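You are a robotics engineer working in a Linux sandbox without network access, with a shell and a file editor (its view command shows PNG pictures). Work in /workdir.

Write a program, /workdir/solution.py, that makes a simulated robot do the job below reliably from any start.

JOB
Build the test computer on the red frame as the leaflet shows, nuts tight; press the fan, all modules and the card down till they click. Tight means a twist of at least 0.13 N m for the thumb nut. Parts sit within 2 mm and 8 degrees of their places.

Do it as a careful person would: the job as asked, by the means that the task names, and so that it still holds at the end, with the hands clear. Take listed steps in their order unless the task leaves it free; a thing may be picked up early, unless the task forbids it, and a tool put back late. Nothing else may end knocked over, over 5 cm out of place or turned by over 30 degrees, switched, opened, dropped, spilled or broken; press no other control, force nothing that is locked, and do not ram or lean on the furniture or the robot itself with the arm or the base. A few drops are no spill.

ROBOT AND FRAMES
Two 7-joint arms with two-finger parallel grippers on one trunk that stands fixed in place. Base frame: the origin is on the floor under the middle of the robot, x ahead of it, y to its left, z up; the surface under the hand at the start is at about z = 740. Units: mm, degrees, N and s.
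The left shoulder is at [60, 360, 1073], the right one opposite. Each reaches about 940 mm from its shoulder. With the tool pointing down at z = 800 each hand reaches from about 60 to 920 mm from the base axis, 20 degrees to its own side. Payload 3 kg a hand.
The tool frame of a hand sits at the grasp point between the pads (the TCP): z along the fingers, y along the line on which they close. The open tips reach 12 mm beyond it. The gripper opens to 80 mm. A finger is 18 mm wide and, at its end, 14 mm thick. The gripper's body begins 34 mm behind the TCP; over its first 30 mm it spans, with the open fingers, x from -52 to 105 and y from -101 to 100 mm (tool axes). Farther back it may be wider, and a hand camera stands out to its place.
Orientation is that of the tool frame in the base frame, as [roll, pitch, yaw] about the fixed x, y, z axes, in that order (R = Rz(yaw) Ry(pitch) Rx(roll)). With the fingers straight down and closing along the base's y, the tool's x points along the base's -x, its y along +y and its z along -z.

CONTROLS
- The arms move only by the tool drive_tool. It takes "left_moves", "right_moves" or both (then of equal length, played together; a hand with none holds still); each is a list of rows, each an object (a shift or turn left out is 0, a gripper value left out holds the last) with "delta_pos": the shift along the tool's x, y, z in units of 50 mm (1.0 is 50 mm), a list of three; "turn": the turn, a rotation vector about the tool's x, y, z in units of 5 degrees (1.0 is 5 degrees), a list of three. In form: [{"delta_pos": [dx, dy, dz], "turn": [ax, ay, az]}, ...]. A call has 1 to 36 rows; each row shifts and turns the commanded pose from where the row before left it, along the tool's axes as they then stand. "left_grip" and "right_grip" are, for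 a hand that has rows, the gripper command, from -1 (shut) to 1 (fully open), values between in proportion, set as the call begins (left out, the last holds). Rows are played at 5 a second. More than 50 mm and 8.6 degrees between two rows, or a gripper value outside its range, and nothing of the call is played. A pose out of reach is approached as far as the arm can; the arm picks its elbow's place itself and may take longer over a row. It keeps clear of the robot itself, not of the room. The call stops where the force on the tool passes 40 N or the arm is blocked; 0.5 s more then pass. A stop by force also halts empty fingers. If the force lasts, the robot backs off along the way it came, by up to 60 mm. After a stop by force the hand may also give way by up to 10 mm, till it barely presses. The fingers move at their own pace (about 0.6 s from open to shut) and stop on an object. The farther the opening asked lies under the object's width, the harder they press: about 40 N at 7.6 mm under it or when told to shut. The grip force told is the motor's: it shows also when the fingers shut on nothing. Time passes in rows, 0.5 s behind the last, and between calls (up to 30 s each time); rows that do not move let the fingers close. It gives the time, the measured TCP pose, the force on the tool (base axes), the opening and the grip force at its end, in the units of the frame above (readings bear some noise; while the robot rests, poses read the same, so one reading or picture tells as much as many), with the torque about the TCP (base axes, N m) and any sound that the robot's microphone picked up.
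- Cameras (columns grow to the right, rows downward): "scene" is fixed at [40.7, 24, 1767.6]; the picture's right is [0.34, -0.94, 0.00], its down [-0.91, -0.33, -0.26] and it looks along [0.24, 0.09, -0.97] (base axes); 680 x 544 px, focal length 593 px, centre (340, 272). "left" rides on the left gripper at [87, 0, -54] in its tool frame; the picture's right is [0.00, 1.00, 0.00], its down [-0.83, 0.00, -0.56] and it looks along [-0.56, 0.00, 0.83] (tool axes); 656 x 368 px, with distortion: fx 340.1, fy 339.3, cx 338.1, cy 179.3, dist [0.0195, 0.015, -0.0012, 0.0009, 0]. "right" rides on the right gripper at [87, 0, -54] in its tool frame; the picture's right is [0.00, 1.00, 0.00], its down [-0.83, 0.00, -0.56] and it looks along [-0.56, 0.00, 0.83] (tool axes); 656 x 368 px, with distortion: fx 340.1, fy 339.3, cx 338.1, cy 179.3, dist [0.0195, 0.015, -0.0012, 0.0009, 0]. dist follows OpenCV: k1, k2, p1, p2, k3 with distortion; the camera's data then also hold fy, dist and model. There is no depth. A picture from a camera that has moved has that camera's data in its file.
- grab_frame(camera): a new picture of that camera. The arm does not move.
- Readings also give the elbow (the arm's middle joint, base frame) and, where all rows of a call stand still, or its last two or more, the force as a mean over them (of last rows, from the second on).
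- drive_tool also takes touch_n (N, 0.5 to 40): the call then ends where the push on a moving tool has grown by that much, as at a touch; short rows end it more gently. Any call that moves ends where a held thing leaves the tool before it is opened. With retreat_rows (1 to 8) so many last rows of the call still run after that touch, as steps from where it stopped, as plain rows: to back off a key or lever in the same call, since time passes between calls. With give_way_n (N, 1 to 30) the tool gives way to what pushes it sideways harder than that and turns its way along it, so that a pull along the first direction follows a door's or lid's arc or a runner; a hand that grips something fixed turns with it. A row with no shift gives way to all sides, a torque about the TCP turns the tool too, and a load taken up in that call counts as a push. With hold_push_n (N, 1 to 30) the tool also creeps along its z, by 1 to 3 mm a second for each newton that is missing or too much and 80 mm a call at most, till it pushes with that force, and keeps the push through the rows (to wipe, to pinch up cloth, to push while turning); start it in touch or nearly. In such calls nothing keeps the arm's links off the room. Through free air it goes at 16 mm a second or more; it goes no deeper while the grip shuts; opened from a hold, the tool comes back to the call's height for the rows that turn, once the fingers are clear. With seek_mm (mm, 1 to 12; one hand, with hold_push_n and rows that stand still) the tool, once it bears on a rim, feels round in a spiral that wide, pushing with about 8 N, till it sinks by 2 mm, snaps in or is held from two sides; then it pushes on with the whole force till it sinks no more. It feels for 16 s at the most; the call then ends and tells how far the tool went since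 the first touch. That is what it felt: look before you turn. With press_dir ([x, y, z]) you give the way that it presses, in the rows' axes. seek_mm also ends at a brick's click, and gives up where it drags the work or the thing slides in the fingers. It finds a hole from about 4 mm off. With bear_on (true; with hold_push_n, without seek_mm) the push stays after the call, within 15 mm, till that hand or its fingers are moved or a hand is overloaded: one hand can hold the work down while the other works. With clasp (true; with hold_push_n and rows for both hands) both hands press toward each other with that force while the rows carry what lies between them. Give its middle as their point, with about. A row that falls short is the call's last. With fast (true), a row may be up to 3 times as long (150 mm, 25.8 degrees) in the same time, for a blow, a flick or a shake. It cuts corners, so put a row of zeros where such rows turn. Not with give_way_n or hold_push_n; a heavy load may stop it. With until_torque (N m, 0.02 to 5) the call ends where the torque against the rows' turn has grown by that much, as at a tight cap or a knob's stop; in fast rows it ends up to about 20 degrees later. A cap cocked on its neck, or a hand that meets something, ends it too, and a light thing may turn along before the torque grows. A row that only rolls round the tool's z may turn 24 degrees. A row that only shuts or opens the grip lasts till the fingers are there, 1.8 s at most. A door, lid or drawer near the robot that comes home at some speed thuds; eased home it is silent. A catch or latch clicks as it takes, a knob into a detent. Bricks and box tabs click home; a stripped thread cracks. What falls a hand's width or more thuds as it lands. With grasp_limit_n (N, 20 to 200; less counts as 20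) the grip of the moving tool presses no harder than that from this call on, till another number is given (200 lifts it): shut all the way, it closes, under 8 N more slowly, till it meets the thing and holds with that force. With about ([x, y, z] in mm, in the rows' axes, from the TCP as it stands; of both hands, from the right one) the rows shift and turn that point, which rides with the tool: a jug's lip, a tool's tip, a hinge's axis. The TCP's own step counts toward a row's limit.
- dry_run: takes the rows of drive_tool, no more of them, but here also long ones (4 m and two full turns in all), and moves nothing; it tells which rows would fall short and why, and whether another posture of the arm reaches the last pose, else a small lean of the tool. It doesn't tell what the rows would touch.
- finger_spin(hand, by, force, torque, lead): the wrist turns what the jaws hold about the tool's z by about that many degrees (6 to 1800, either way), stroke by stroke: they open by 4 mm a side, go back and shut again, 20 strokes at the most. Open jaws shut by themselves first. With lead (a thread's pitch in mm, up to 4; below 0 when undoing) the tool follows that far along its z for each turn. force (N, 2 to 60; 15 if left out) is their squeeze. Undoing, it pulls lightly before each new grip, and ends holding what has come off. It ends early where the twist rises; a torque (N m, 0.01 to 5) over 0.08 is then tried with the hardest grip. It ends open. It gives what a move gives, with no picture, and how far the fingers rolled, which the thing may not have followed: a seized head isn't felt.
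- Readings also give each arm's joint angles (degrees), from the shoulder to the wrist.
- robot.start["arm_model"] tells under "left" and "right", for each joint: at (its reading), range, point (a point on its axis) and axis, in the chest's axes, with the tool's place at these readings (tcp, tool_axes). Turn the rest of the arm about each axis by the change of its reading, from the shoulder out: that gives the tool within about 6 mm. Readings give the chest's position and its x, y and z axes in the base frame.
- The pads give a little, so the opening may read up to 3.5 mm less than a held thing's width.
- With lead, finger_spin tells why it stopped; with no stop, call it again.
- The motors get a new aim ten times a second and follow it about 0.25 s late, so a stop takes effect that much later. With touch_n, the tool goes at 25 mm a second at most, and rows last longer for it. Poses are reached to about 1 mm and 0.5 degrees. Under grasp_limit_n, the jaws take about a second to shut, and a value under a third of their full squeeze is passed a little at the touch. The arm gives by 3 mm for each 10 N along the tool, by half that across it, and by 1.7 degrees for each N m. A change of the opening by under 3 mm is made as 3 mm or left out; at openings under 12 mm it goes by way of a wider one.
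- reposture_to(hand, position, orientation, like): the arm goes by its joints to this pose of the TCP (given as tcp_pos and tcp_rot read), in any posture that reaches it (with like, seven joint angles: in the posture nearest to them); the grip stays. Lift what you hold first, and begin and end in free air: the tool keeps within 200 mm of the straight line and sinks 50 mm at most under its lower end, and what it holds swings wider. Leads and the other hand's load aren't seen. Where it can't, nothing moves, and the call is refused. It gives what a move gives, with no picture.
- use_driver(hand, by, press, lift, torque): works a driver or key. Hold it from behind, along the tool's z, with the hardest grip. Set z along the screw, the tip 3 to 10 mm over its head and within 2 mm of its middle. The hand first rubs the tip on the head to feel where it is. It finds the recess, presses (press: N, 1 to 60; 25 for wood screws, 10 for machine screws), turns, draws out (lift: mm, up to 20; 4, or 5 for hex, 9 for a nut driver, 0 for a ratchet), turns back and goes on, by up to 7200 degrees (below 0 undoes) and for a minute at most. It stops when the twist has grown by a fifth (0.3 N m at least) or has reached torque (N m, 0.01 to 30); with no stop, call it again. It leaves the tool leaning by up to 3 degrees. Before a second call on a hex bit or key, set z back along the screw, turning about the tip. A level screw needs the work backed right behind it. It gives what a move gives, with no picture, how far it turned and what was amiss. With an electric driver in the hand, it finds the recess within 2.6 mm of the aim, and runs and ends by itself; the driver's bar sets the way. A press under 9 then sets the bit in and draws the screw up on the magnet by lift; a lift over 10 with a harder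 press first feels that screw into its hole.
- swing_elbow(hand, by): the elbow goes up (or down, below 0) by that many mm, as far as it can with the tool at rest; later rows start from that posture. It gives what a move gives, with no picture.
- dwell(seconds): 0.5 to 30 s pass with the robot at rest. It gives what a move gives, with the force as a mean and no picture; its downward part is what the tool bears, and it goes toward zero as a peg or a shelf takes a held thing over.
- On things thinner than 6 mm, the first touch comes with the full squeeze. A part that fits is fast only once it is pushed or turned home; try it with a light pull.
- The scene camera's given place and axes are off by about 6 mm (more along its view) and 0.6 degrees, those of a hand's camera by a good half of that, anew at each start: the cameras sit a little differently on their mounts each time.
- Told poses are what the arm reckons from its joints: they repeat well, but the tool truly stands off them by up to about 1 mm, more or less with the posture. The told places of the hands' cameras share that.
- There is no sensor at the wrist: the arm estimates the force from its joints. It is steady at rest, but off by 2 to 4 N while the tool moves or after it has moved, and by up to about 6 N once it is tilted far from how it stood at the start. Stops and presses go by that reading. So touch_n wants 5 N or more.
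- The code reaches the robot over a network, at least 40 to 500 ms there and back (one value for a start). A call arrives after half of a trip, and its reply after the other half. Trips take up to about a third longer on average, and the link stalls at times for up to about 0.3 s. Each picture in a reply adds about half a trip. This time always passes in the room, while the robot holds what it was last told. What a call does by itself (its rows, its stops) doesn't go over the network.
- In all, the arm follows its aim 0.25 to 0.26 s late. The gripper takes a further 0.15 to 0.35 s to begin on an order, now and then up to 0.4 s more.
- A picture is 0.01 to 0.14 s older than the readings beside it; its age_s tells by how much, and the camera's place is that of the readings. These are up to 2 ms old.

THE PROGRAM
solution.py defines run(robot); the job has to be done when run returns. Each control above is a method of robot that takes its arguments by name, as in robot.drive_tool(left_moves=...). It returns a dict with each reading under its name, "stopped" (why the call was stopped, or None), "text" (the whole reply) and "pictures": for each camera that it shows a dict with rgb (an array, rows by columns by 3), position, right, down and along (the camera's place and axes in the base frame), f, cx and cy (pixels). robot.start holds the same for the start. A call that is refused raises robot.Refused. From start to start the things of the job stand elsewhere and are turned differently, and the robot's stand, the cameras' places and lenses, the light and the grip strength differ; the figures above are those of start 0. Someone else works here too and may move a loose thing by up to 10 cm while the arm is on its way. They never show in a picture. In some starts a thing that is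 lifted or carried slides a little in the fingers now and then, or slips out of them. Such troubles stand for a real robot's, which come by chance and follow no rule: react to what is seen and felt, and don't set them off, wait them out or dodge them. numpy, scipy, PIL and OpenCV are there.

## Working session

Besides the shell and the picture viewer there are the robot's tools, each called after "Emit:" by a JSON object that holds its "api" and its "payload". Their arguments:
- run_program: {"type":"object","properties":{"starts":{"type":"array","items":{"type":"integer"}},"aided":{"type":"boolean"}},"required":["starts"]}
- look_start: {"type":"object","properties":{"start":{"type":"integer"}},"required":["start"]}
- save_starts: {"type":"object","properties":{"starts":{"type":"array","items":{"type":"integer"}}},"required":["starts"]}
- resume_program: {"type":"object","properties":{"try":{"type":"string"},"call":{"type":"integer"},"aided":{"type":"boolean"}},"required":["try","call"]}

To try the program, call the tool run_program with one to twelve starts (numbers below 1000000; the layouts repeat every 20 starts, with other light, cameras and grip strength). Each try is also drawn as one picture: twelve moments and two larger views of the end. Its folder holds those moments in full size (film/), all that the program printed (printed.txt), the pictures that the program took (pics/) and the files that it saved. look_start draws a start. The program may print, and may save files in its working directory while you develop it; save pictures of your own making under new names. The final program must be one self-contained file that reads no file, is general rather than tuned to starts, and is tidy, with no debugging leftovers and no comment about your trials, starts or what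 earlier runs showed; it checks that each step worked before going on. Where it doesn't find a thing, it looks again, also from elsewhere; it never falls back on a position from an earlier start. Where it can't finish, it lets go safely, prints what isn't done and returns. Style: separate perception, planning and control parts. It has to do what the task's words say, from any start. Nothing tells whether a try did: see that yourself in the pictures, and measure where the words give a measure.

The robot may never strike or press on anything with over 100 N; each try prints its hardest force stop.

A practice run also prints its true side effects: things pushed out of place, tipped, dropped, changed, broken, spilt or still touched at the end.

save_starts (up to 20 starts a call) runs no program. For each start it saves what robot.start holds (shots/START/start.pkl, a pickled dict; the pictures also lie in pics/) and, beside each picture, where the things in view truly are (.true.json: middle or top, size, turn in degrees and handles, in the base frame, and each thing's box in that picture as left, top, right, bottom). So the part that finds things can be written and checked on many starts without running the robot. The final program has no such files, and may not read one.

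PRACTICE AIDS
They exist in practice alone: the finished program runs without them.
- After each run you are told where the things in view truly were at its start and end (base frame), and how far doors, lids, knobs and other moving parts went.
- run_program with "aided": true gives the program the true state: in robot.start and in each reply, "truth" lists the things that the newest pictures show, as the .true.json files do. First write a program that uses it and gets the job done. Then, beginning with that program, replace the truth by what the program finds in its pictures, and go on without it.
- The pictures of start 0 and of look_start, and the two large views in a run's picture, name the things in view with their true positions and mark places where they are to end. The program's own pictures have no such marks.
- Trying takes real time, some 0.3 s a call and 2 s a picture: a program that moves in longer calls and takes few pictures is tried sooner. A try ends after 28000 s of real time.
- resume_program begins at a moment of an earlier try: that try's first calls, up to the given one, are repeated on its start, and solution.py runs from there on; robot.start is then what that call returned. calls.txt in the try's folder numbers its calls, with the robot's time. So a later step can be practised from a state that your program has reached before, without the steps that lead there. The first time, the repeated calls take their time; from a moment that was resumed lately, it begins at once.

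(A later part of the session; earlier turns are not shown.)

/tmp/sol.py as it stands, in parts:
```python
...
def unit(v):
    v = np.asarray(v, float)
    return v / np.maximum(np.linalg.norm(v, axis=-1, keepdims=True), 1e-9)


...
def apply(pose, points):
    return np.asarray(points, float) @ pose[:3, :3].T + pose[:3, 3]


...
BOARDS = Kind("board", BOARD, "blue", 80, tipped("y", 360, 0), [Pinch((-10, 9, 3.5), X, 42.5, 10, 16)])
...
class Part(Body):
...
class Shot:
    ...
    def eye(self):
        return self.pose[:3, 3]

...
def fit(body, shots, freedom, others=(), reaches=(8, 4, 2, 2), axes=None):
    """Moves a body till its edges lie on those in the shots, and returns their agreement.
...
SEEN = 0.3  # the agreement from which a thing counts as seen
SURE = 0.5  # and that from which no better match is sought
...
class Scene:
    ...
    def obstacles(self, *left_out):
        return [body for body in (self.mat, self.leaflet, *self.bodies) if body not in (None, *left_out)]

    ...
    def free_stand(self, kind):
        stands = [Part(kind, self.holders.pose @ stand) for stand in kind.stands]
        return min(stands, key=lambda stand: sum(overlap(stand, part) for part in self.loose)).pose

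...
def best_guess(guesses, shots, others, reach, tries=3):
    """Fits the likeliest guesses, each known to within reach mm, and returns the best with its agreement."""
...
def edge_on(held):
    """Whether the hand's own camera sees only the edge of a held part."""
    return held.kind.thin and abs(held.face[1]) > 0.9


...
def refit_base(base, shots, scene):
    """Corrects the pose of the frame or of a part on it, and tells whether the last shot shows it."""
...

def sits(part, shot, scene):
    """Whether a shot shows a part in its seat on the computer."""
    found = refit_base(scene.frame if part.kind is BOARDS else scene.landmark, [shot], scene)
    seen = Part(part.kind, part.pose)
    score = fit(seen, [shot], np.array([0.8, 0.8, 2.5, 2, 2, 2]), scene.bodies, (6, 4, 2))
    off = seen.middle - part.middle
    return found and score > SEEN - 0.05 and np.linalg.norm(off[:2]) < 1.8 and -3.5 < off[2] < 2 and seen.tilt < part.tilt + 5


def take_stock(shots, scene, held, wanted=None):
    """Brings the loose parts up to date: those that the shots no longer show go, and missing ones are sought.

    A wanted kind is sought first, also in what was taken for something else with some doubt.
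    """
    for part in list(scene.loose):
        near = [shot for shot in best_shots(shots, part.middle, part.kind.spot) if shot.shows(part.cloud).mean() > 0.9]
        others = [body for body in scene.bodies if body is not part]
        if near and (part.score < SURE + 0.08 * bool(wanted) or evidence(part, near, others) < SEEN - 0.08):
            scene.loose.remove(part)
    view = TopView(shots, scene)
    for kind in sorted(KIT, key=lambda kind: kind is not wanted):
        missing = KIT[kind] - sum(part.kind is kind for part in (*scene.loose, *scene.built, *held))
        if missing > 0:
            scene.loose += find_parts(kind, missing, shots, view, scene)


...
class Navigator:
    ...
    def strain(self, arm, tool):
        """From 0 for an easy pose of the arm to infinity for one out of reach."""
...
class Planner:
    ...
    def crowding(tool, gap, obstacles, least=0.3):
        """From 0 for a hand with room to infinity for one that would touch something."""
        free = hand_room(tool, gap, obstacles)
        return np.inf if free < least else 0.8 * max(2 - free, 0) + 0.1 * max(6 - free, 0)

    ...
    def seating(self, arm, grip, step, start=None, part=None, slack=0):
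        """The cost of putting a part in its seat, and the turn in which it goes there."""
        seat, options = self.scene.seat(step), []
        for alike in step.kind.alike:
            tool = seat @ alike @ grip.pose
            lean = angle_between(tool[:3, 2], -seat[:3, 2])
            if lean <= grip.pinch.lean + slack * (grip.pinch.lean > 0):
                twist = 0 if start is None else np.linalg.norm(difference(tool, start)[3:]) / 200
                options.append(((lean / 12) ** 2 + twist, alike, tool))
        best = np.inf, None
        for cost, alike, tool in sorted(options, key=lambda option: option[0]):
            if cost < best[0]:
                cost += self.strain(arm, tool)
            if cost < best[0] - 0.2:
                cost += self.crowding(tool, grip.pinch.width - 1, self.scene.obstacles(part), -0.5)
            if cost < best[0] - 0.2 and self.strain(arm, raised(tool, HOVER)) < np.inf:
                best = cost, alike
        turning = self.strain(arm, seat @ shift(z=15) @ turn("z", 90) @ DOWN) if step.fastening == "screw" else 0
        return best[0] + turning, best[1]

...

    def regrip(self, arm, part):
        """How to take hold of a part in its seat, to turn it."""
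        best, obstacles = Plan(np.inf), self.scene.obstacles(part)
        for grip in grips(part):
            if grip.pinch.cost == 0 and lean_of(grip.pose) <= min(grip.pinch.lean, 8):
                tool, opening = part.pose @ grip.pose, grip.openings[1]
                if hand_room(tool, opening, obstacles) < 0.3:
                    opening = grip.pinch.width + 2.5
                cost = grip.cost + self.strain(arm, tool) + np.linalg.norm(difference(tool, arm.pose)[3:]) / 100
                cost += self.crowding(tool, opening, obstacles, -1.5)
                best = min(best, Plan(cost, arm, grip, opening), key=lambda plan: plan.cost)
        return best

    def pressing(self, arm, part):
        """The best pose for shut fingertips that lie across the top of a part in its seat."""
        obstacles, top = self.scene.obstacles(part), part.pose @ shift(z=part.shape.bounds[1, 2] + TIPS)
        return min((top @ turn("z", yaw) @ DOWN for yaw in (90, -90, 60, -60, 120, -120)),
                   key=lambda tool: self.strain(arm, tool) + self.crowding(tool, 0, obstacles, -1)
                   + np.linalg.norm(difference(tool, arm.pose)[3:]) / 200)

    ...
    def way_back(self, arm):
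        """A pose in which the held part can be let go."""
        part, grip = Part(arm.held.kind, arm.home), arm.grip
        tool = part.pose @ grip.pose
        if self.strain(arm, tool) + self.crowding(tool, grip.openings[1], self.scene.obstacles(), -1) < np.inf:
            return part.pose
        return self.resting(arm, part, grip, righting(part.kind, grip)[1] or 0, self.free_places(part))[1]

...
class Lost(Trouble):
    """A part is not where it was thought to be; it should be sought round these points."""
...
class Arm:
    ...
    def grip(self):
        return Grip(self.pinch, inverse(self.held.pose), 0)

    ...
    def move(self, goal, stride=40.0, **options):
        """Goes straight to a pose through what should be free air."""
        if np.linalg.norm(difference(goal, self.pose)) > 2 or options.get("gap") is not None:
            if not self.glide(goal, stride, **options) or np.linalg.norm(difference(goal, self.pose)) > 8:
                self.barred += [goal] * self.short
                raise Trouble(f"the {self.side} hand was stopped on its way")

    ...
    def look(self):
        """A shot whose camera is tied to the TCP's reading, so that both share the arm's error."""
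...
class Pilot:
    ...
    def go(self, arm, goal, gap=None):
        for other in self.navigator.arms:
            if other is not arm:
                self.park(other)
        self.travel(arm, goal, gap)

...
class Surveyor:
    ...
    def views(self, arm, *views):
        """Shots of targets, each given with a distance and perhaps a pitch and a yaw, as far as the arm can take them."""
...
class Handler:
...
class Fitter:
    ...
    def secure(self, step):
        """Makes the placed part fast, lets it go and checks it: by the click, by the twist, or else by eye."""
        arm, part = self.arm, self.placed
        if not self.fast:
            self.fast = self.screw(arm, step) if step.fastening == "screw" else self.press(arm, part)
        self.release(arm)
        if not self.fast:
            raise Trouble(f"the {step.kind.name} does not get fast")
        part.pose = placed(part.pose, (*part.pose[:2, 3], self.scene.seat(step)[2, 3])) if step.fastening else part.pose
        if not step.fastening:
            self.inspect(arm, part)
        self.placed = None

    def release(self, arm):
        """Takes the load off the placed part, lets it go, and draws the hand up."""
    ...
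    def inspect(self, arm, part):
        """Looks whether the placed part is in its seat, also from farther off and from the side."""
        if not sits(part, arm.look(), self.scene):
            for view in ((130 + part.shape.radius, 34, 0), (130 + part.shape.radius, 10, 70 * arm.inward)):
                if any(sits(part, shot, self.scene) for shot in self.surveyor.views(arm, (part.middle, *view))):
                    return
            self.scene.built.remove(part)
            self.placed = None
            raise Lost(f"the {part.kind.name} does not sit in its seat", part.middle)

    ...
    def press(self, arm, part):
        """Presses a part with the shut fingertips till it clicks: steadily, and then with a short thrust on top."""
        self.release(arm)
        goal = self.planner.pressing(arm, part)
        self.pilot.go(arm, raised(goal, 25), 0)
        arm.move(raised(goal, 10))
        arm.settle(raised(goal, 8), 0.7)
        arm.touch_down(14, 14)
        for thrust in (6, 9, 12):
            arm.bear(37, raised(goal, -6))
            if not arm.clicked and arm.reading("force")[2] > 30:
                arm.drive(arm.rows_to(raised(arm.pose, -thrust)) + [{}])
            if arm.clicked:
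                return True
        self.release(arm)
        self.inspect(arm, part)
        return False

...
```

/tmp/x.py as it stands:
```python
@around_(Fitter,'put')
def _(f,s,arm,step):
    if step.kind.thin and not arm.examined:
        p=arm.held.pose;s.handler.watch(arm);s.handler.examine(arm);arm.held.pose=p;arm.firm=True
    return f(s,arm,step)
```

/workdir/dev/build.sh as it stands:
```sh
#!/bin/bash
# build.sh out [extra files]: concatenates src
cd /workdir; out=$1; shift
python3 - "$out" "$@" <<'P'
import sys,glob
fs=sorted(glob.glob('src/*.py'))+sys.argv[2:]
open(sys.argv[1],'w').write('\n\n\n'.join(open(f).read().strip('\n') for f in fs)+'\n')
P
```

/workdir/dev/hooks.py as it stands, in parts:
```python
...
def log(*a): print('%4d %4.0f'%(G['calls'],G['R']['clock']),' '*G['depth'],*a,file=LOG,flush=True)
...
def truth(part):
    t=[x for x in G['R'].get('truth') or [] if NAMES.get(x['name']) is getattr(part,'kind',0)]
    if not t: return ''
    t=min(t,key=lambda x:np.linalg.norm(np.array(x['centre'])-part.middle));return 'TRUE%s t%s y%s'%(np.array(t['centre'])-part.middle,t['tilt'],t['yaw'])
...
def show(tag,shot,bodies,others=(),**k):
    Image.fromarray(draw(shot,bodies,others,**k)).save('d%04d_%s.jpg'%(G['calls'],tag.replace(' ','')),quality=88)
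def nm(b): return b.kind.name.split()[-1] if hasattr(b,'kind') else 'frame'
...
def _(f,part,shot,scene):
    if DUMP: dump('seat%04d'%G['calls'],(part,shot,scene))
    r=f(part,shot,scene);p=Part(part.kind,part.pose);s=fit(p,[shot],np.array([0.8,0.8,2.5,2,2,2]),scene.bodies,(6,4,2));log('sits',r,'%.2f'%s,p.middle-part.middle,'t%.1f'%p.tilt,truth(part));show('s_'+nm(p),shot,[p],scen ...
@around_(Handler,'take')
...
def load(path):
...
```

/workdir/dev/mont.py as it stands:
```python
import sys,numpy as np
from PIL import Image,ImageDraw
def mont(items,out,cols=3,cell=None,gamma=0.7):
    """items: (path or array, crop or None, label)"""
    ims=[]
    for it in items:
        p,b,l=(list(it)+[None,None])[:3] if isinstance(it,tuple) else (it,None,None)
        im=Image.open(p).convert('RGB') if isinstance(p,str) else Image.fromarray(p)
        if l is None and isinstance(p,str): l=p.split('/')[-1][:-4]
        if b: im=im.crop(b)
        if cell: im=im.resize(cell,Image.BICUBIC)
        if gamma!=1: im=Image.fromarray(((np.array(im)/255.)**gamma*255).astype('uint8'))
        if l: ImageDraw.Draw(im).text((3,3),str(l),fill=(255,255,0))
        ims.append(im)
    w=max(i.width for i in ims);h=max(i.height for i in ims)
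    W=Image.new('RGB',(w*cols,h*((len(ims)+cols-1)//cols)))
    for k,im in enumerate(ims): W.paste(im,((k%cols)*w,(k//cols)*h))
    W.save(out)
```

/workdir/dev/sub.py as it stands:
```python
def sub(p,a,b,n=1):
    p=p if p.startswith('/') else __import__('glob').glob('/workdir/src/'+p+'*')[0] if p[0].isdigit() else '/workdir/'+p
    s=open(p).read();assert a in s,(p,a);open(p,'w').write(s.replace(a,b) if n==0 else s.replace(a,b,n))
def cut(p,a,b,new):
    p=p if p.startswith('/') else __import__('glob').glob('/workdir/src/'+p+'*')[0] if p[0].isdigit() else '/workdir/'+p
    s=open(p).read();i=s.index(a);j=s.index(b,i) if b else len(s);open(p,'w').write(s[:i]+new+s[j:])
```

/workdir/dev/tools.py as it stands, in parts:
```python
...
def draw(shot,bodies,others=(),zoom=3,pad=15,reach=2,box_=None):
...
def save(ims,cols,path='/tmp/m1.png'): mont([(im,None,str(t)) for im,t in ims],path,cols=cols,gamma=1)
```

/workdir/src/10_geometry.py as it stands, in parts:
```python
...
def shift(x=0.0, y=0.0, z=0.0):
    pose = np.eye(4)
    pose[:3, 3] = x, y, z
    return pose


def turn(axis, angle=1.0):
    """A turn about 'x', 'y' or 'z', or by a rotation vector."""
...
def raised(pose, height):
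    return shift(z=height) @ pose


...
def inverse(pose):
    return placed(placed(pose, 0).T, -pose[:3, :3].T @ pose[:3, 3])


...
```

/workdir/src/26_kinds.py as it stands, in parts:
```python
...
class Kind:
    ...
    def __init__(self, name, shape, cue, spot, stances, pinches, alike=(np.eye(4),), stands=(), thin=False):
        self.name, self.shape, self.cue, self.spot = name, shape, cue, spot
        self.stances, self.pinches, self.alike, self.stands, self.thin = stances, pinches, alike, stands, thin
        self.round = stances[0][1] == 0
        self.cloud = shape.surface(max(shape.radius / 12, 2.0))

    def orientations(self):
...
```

View /tmp/m1.png

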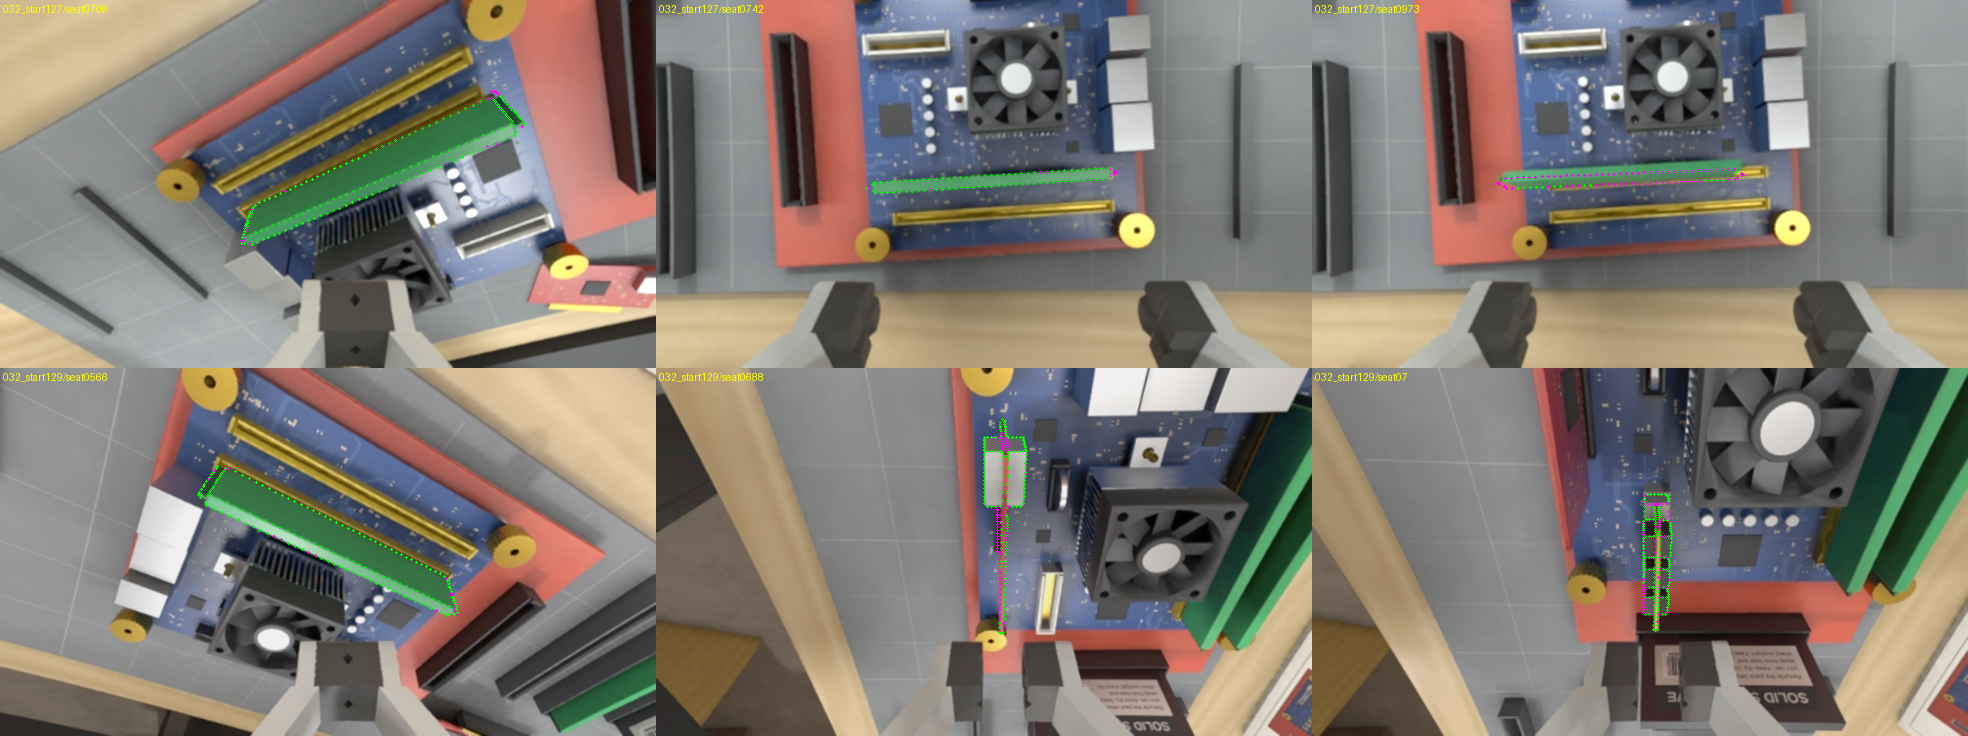

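```bash
cd /workdir && sed -n '1,12p;/^class TopView/,$p' src/35_finding.py
```

```text
# ----------------------------------------------------------------------------
# Perception, second part: finding the frame and the parts
# ----------------------------------------------------------------------------

SEEN = 0.3  # the agreement from which a thing counts as seen
SURE = 0.5  # and that from which no better match is sought


def find_frame(shot):
    """The frame, if the shot shows it as a red oblong."""
    guesses = []
    red = (likeness(tint(shot.raw), "red") > 0.5).astype(np.uint8)
class TopView:
    """Shots laid together as if seen from straight above, a millimetre to the cell."""

    def __init__(self, shots, scene):
        x, y = np.meshgrid(np.arange(-520, 460.0), np.arange(-244, 220.0))
        self.points = apply(scene.mat.pose, np.stack([x, y, np.full_like(x, -2)], -1))
        coarse = self.points[2::4, 2::4].reshape(-1, 3)
        worth = np.array([shot.worth(coarse) for shot in shots])
        best = np.where(worth.max(0) > 0, worth.argmax(0), -1).reshape(-1, x.shape[1] // 4).repeat(4, 0).repeat(4, 1)
        self.colours = np.full(self.points.shape, 0.45, np.float32)
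        for number, shot in enumerate(shots):
            self.colours[best == number] = shot.colours(shot.project(self.points))[best == number]
        self.scene, self.tints = scene, tint(self.colours)

    def cue(self, name):
        """From 0 to 1 for each cell, with what the known things account for left out."""
        darkest = self.colours.min(-1)
        if name == "bright":
            cue, materials = np.clip((darkest - 0.3) / 0.6, 0, 1), ("white", "metal", "steel")
        elif name == "dark":
            cue, materials = np.clip((0.4 - self.tints[..., 2]) / 0.2, 0, 1), ("black", "grey")
        elif name == "hub":
            return self.cue("bright") * np.minimum(2 * cv2.blur(self.cue("dark"), (41, 41)), 1) ** 2
        elif name == "ribbed":
            cue, materials = np.clip(np.abs(darkest - cv2.blur(darkest, (5, 5))) / 0.1, 0, 1), MATERIAL_NAMES
        else:
            cue, materials = likeness(self.tints, name).astype(np.float32) ** 2, (name,)
        expected = self.scene.heights(self.points[2::4, 2::4].reshape(-1, 3), self.scene.obstacles(self.scene.mat))[1]
        known = np.isin(expected, [MATERIAL_NAMES.index(material) for material in (*materials, "hole")])
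        known = cv2.dilate(known.reshape(-1, cue.shape[1] // 4).astype(np.uint8), np.ones((3, 3), np.uint8))
        return np.where(known.repeat(4, 0).repeat(4, 1), np.minimum(cue, np.median(cue)), cue)

    def spots(self, kind, count):
        """The places that stand out from all sides as this kind of part would, each with its strength."""
        cue, step = self.cue(kind.cue), max(kind.spot // 8, 1)
        cue, spot = cv2.blur(cue, (step, step))[::step, ::step], kind.spot // step
        if step > 1:
            cue = np.minimum(2 * cv2.blur(cue, (3, 3)), 1)
        disc = cv2.getStructuringElement(cv2.MORPH_ELLIPSE, (2 * spot + 1,) * 2).astype(np.float32)
        inner = cv2.filter2D(cue, -1, disc / disc.sum())
        beside = np.sort([np.roll(inner, np.round(2.2 * spot * np.array([np.cos(phase), np.sin(phase)])).astype(int), (0, 1))
                          for phase in np.radians(np.arange(0, 360, 36))], 0)
        response = inner - beside[-4:].mean(0)
        peaks = (response >= cv2.dilate(response, disc.astype(np.uint8))) & (response > 0.04)
        order = np.argsort(-response[peaks])[:count]
        return zip(self.points[::step, ::step][peaks][order], response[peaks][order] / response.max())


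def best_shots(shots, point, radius, count=2):
    """The shots that show most of what lies round a point."""
    ring = point + radius * np.array([(0, 0, 0), (1, 0, 0), (-1, 0, 0), (0, 1, 0), (0, -1, 0)])
    worth = np.array([shot.worth(ring) @ shot.shows(ring) * shot.shows(ring).sum() for shot in shots])
    return [shots[i] for i in np.argsort(-worth)[:count] if worth[i] > 0]


def guesses_at(kind, point, eye, scene):
    """A part at rest in each of its stances and yaws, with its middle on the ray from the eye to a point."""
    guesses, slant = [], (point - eye) / (point - eye)[2]
    for orientation in kind.orientations():
        part = Part(kind, placed(orientation, point - apply(orientation, kind.shape.bounds.mean(0))))
        part.pose = shift(*-scene.drop(part) * slant) @ part.pose
        guesses.append(part)
    return guesses


def best_guess(guesses, shots, others, reach, tries=3):
    """Fits the likeliest guesses, each known to within reach mm, and returns the best with its agreement."""
    shot = shots[0]
    pixels = int(np.clip(reach * shot.focal[0] / np.linalg.norm(guesses[0].middle - shot.eye), 9, 40))
    scores = [Trace(shot, guess, [*others, *shot.riders]).sweep(pixels) for guess in guesses]
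    fitted = []
    for i in np.argsort(scores)[::-1][:tries]:
        part = Part(guesses[i].kind, guesses[i].pose)
        small = part.shape.radius < 20
        freedom = np.array([reach, reach, 2, 3, 3, 10] if small else [reach, reach, 5, 8, 8, 8])
        fit(part, shots[:1], freedom * (1, 1, 0.1, 0.1, 0.1, 1), others, (pixels, 6))
        fitted.append((fit(part, shots, freedom, others, (6, 4, 3, 2)), part))
    return max(fitted, key=lambda entry: entry[0])


def level(part, scene):
    """Puts a round part that nearly rests flat exactly so, with its y axis level, and tells whether it rests flat."""
    if not part.kind.round:
        return False
    axis = part.pose[:3, 2] * (-1 if part.kind is SPACERS and part.tilt > 90 else 1)
    tilt = angle_between(axis, UP)
    stance = min((0, 45, 90, 180), key=lambda angle: abs(angle - tilt))
    yaw = turn("z", bearing(axis if 12 < tilt < 168 else part.pose[:3, 1]) - 90 * (not 12 < tilt < 168))
    flat = Part(part.kind, placed(yaw @ turn("y", stance), part.pose[:3, 3]))
    if abs(tilt - stance) < 12 and abs(scene.drop(flat)) < 3.5:
        part.pose = raised(flat.pose, -scene.drop(flat))
        return True
    part.pose = placed(turn("z", bearing(axis)) @ turn("y", tilt), part.pose[:3, 3])
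    return False


def settled(part, scene):
    """The pose into which a part falls that is let go nearly upright, upside down or on its side."""
    axis = part.pose[:3, 2]
    if scene.stand_of(part) is not None:
        return part.pose
    if abs(axis[2]) > 0.7:
        pose = aligning(axis, UP * axis[2]) @ part.pose
    else:
        pose = turn("z", bearing(axis)) @ turn("y", 90) if part.kind.round else part.pose
    pose = placed(pose, part.pose[:3, 3])
    return raised(pose, -scene.drop(Part(part.kind, pose)))


def overlap(a, b):
    """Whether two bodies take up much the same room."""
    return min(a.distance(b.middle[None])[0], b.distance(a.middle[None])[0]) < 1


def evidence(part, shots, others):
    """How well the shots show a part, each by itself, as they may disagree by a millimetre or two."""
    return np.mean([fit(Part(part.kind, part.pose), [shot], np.array([2, 2, 0.5, 2, 2, 3]), others, (6, 3, 2))
                    for shot in shots])


def accounted_for(part, known):
    """Whether what looks like a part is one that is known already, or something on top of its like."""
    return any(overlap(part, other) or other.kind is part.kind and
               np.linalg.norm((part.middle - other.middle)[:2]) < min(part.shape.radius, 11) + 2 for other in known)


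def find_parts(kind, count, shots, view, scene):
    """Up to count parts of a kind that the shots show and that the scene does not hold yet."""
    found, known = [], [*scene.loose, *scene.built]
    for stand in kind.stands:
        part = Part(kind, scene.holders.pose @ stand)
        near = best_shots(shots, part.middle, kind.spot, 3)
        if near and not accounted_for(part, known):
            fit(part, near, np.array([2, 2, 1, 2, 2, 2]), scene.bodies, (5, 3, 2))
            part.score = min(1.7 * evidence(part, near, scene.bodies), 1)
            found.append(part)
    if sum(part.score > SEEN + 0.25 for part in found) < count:
        for point, strength in view.spots(kind, 2 * count + 3):
            near = best_shots(shots, point, 0.6 * kind.shape.radius)
            if near:
                part = best_guess(guesses_at(kind, point, near[0].eye, scene), near, scene.bodies, 6 + kind.spot / 4)[1]
                part.score = evidence(part, near, scene.bodies) * (0.7 + 0.3 * strength)
                found.append(part)
    for part in found:
        part.score *= 0.7 ** sum(other.kind is kind and overlap(part, other) for other in scene.missed)
    parts = []
    for part in sorted(found, key=lambda part: -part.score):
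        if part.score > SEEN and not accounted_for(part, known + parts):
            level(part, scene)
            parts.append(part)
    return parts[:count]
```

```bash
cd /workdir && cat > dev/e.py <<'EOF'
from sub import *
cut('38','def sits(part, shot, scene):','def take_stock','''def strayed(part, slides, leans=(0,)):
    """Where a part may be that has missed its seat: a thin one slides along its slot and leans in it."""
    along = np.eye(3)[np.diff(part.shape.bounds, axis=0)[0, :2].argmax()]
    return [Part(part.kind, part.pose @ shift(*slide * along) @ turn(lean * along))
            for slide, lean in (itertools.product(slides, leans) if part.kind.thin else [(0, 0)])]


def sits(part, shot, scene):
    """Whether a shot shows a part in its seat on the computer."""
    found = refit_base(scene.frame if part.kind is BOARDS else scene.landmark, [shot], scene)
    guesses = strayed(part, (0, 4, -4, 9, -9))
    scores = [fit(guess, [shot], np.array([0.8, 0.8, 2.5, 2, 2, 2]), scene.bodies, (6, 4, 2)) - 0.03 * (i > 0)
              for i, guess in enumerate(guesses)]
    seen = guesses[int(np.argmax(scores))]
    off = seen.middle - part.middle
    return (found and max(scores) > SEEN - 0.05 and np.linalg.norm(off[:2]) < 1.8 and -3.5 < off[2] < 2
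            and seen.tilt < part.tilt + 5)


def take_back(part, shots, scene):
    """Counts a part that has missed its seat as loose again, where the shots show it."""
    scene.built.remove(part)
    if shots:
        score, found = best_guess(strayed(part, range(-24, 25, 6), (0, -10, 10)), shots, scene.bodies, 6, 4)
        scene.loose += [found] * (score > SURE - 0.05)


''')
sub('38','''(6, 4, 2)) - 0.03''','''(6, 4, 2)) - 0.03''')
sub('38','''    guesses = strayed(part, (0, 4, -4, 9, -9))
''','''    guesses, others = strayed(part, (0, 4, -4, 9, -9)), [body for body in scene.bodies if body is not part]
''')
sub('38','2.5, 2, 2, 2]), scene.bodies, (6, 4, 2)) - 0.03','2.5, 2, 2, 2]), others, (6, 4, 2)) - 0.03')
cut('75','''        if not sits(part, arm.look(), self.scene):''','''    def regrip''','''        if sits(part, arm.look(), self.scene):
            return
        shots = []
        for view in ((130 + part.shape.radius, 34, 0), (130 + part.shape.radius, 10, 70 * arm.inward)):
            shots += self.surveyor.views(arm, (part.middle, *view))
            if shots and sits(part, shots[-1], self.scene):
                return
        take_back(part, shots, self.scene)
        self.placed = None
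        raise Lost(f"the {part.kind.name} does not sit in its seat", part.middle)

''')
sub('75','''if step.fastening == "screw" else 0
''','''if step.fastening else 0
''')
sub('75','''        goal = self.planner.pressing(arm, part)
        self.pilot.go(arm, raised(goal, 25), 0)
        arm.move(raised(goal, 10))
''','''        self.pilot.go(arm, raised(self.planner.pressing(arm, part), 35), 0)
        self.inspect(arm, part)
        goal = self.planner.pressing(arm, part)
        self.pilot.go(arm, raised(goal, 10), 0)
''')
sub('75','''raised(goal, -6))''','''raised(goal, -8))''')
sub('75','''        self.release(arm)
        self.inspect(arm, part)
        return False''','''        return False''')
sub('56','''        part, grip = Part(arm.held.kind, arm.home), arm.grip
        tool = part.pose @ grip.pose
        if self.strain(arm, tool) + self.crowding(tool, grip.openings[1], self.scene.obstacles(), -1) < np.inf:
            return part.pose
''','''        kind, grip = arm.held.kind, arm.grip
        for pose in [self.scene.free_stand(kind), arm.home] if edge_on(arm.held) else [arm.home]:
            tool = pose @ grip.pose
            if self.strain(arm, tool) + self.crowding(tool, grip.openings[1], self.scene.obstacles(), -1) < np.inf:
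                return pose
        part = Part(kind, arm.home)
''')
sub('dev/hooks.py','''p=Part(part.kind,part.pose);s=fit(p,[shot],np.array([0.8,0.8,2.5,2,2,2]),scene.bodies,(6,4,2));log('sits',r,'%.2f'%s,p.middle-part.middle,'t%.1f'%p.tilt,truth(part));show('s_'+nm(p),shot,[p],scene.bodies)''','''p=Part(part.kind,part.pose);o=[b for b in scene.bodies if b is not part];s=fit(p,[shot],np.array([0.8,0.8,2.5,2,2,2]),o,(6,4,2));log('sits',r,'%.2f'%s,p.middle-part.middle,'t%.1f'%p.tilt,truth(part));show('s_'+nm(p),shot,[p],o)''')
EOF
dev/py dev/e.py; sed -n '/^def turn/,/^def /p' src/10_geometry.py
cat > /tmp/a.py <<'EOF'
from tools import *
for f in sorted(glob.glob('/workdir/runs/03[12]_*/seat*.pk')):
    part,shot,scene=load(f)
    if not part.kind.thin: continue
    r=sits(part,shot,scene);n=len(scene.loose)
    if not r and part in scene.built: take_back(part,[shot],scene)
    print(f[14:-3].replace('_start',' '),part.kind.name[:5],r,(inverse(part.pose)@scene.loose[-1].pose)[:3,3].round(1) if len(scene.loose)>n else '',end=' | ')
EOF
dev/py /tmp/a.py
```

```text
def turn(axis, angle=1.0):
    """A turn about 'x', 'y' or 'z', or by a rotation vector."""
    if isinstance(axis, str):
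        axis = np.eye(3)["xyz".index(axis)]
    pose = np.eye(4)
    pose[:3, :3] = Rotation.from_rotvec(np.asarray(axis, float) * angle, degrees=True).as_matrix()
    return pose


def placed(pose, point):Traceback (most recent call last):
  File "/tmp/a.py", line 6, in <module>
    if not r and part in scene.built: take_back(part,[shot],scene)
                                      ~~~~~~~~~^^^^^^^^^^^^^^^^^^^
  File "/tmp/sol.py", line 1156, in take_back
    scene.loose += [found] * (score > SURE - 0.05)
                   ~~~~~~~~^~~~~~~~~~~~~~~~~~~~~~~
TypeError: can't multiply sequence by non-int of type 'numpy.bool'
```

```bash
cd /workdir && cat > dev/e.py <<'EOF'
from sub import *
sub('38','''        scene.loose += [found] * (score > SURE - 0.05)
''','''        if score > SURE - 0.05:
            scene.loose.append(found)
''')
EOF
dev/py dev/e.py; dev/py /tmp/a.py; dev/mk SCREW=1 SKIP=6,7,9,11,12 EXTRA=/tmp/x.py
```

```text
031 122/seat0195 clock False [ 3.7  0.2 -1.6] | 031 122/seat0283 memor True  | 031 122/seat0315 memor True  | 031 122/seat0337 drive True  | 031 122/seat0416 card True  | 031 122/seat0431 card False [ 0.1 -0.1  1.5] | 031 122/seat0459 power False [-1.3  0.2  1.8] | 031 126/seat0198 clock False [ 0.1  0.1 -0.1] | 031 126/seat0202 clock True  | 031 126/seat0315 memor True  | 031 126/seat0327 memor True  | 031 126/seat0345 memor True  | 031 126/seat0399 memor True  | 031 126/seat0442 memor True  | 031 126/seat0466 drive False  | 031 126/seat0470 drive True  | 031 126/seat0509 card True  | 031 126/seat0524 card True  | 031 126/seat0551 power False [-3.1  0.2 -0.1] | 031 133/seat0208 clock True  | 031 133/seat0313 memor True  | 031 133/seat0339 memor True  | 031 133/seat0392 memor True  | 031 133/seat0424 memor True  | 031 133/seat0443 memor True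  | 031 133/seat0466 drive True  | 031 133/seat0470 drive True  | 032 127/seat0576 clock True  | 032 127/seat0580 clock True  | 032 127/seat0706 memor False [ 6.1 -0.2  1.3] | 032 127/seat0738 memor False [ 6.6 -0.2  1.7] | 032 127/seat0742 memor False [ 7.2 -0.3 -0.5] | 032 127/seat0775 memor False [9.2 0.1 2.8] | 032 127/seat0779 memor False [11.2 -0.2 -1.6] | 032 127/seat0812 memor False [13.   0.2  3. ] | 032 127/seat0816 memor False [12.5  1.8  2.8] | 032 127/seat0852 memor False [14.7  0.2  2.9] | 032 127/seat0856 memor False [14.5 -0.3  2.8] | 032 127/seat0889 memor True  | 032 127/seat0893 memor False [15.4 -0.3  2.5] | 032 127/seat0927 memor False [17.9  0.3  3. ] | 032 127/seat0931 memor False [20.2  0.  -1.7] | 032 127/seat0969 memor True  | 032 127/seat0973 memor False [19.6 -0.1  2.9] | 032 127/seat0975 memor False [18.1  0.5  0.2] | 032 129/seat0435 clock True  | 032 129/seat0566 memor True  | 032 129/seat0619 memor True  | 032 129/seat0644 drive False  | 032 129/seat0688 card True  | 032 129/seat0711 power True  | 
```

```bash
cd /workdir && cat > /tmp/a.py <<'EOF'
from tools import *
ims=[]
for n in '031_start122/seat0195 031_start122/seat0431 031_start122/seat0459 031_start126/seat0198 031_start126/seat0466 031_start126/seat0551 032_start129/seat0644 032_start127/seat0889'.split():
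    part,shot,scene=load(n);f=refit_base(scene.landmark,[shot],scene);o=[b for b in scene.bodies if b is not part]
    G=strayed(part,(0,4,-4,9,-9,15,-15));S=[fit(g,[shot],np.array([0.8,0.8,2.5,2,2,2]),o,(6,4,2)) for g in G];i=np.argmax(S)
    print(n,f,np.round(S,2),G[0].middle-part.middle,'%.1f'%G[0].tilt,G[i].middle-part.middle)
    ims.append((draw(shot,[G[0]],o,zoom=(400,400),pad=30),n))
save(ims,4)
EOF
dev/py /tmp/a.py
```

```text
031_start122/seat0195 True [0.46 0.6  0.37 0.46 0.28 0.35 0.22] [ 0.06 -0.03 -0.14] 30.0 [ 0.15 -3.21 -4.15]
031_start122/seat0431 True [0.65 0.7  0.43 0.52 0.36 0.43 0.27] [-0.11 -0.42  1.48] 0.6 [-0.06 -3.43  0.51]
031_start122/seat0459 True [0.56 0.45 0.57 0.34 0.56 0.35 0.45] [0.04 0.4  2.39] 0.4 [ 0.14  2.74 -0.18]
031_start126/seat0198 True [0.53 0.64 0.43 0.42 0.36 0.26 0.25] [ 0.08 -0.   -0.33] 30.0 [ 0.15 -3.08 -4.68]
031_start126/seat0466 True [0.23 0.25 0.21 0.21 0.2  0.23 0.19] [ 0.18 -0.03  0.07] 0.4 [ 5.04  0.   -0.81]
031_start126/seat0551 True [0.57 0.47 0.62 0.35 0.54 0.33 0.44] [-0.    0.35  1.67] 0.6 [-0.01  2.67 -0.67]
032_start129/seat0644 True [0.23 0.23 0.16 0.17 0.14 0.22 0.16] [ 0.41 -0.16  0.05] 0.6 [ 4.97 -0.08 -0.99]
032_start127/seat0889 True [0.37 0.34 0.36 0.38 0.35 0.62 0.32] [0.32 0.36 1.96] 1.5 [  1.12 -14.83   3.  ]
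```

View /tmp/m1.png

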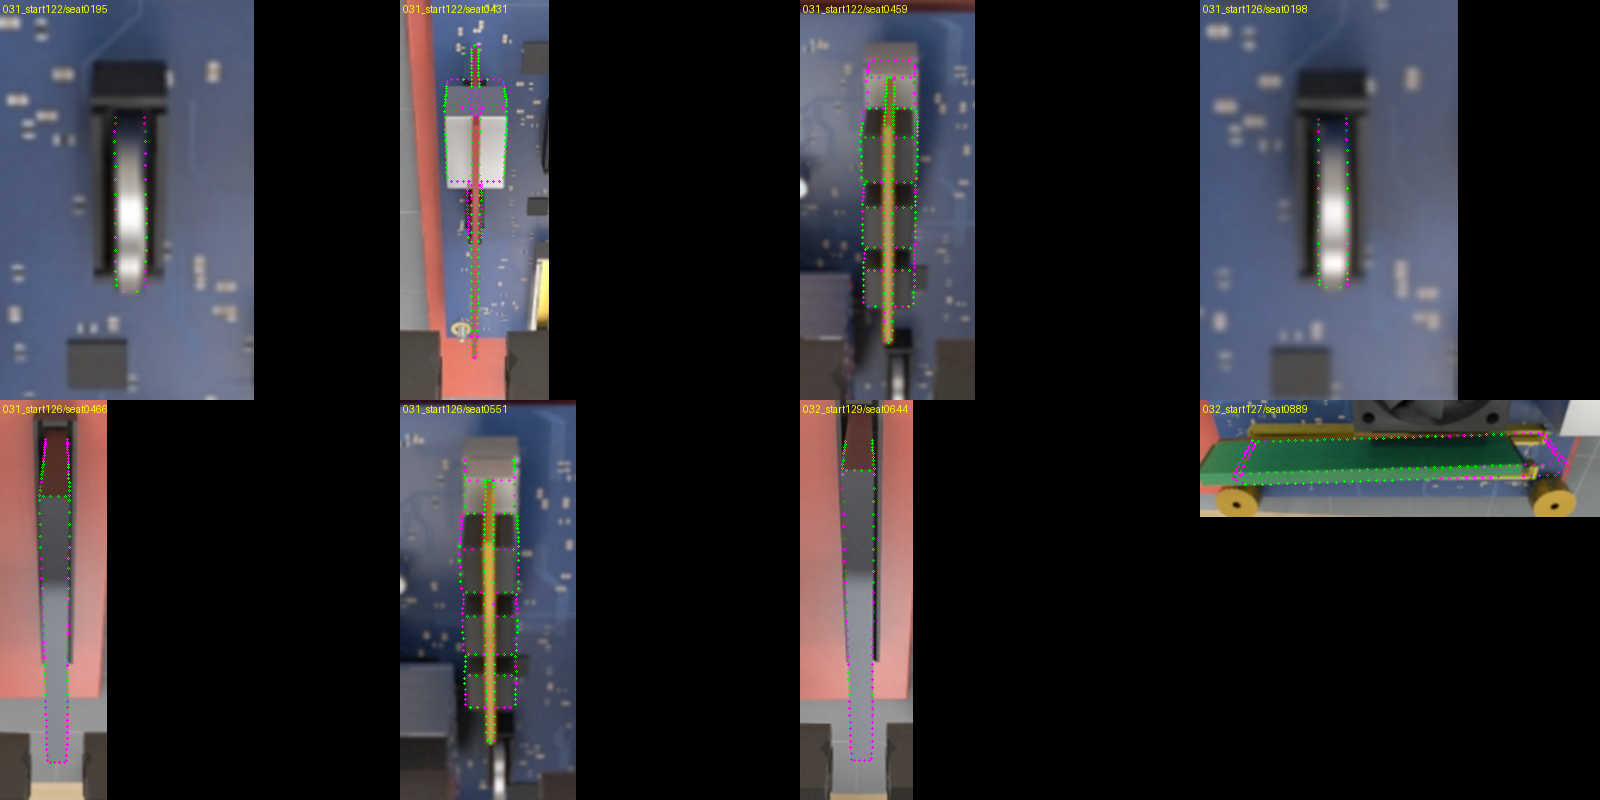

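```bash
cd /workdir && cat > dev/e.py <<'EOF'
from sub import *
sub('38','''    along = np.eye(3)[np.diff(part.shape.bounds, axis=0)[0, :2].argmax()]
''','''    along = part.kind.along
''')
sub('38','''    guesses, others = strayed(part, (0, 4, -4, 9, -9)), [body for body in scene.bodies if body is not part]
''','''    across = abs(unit(apply(inverse(part.pose), shot.eye)) @ part.kind.along) < 0.4
    guesses = strayed(part, (0, 4, -4, 9, -9, 15, -15) if across else (0,))
    others = [body for body in scene.bodies if body is not part]
''')
sub('26','''        self.round = stances[0][1] == 0
''','''        self.round = stances[0][1] == 0
        self.along = np.eye(3)[np.diff(shape.bounds, axis=0)[0, :2].argmax()]  # the longer of its level axes
''')
EOF
dev/py dev/e.py; dev/mk SCREW=1 SKIP=6,7,9,11,12 EXTRA=/tmp/x.py
```

```text
(no output)
```

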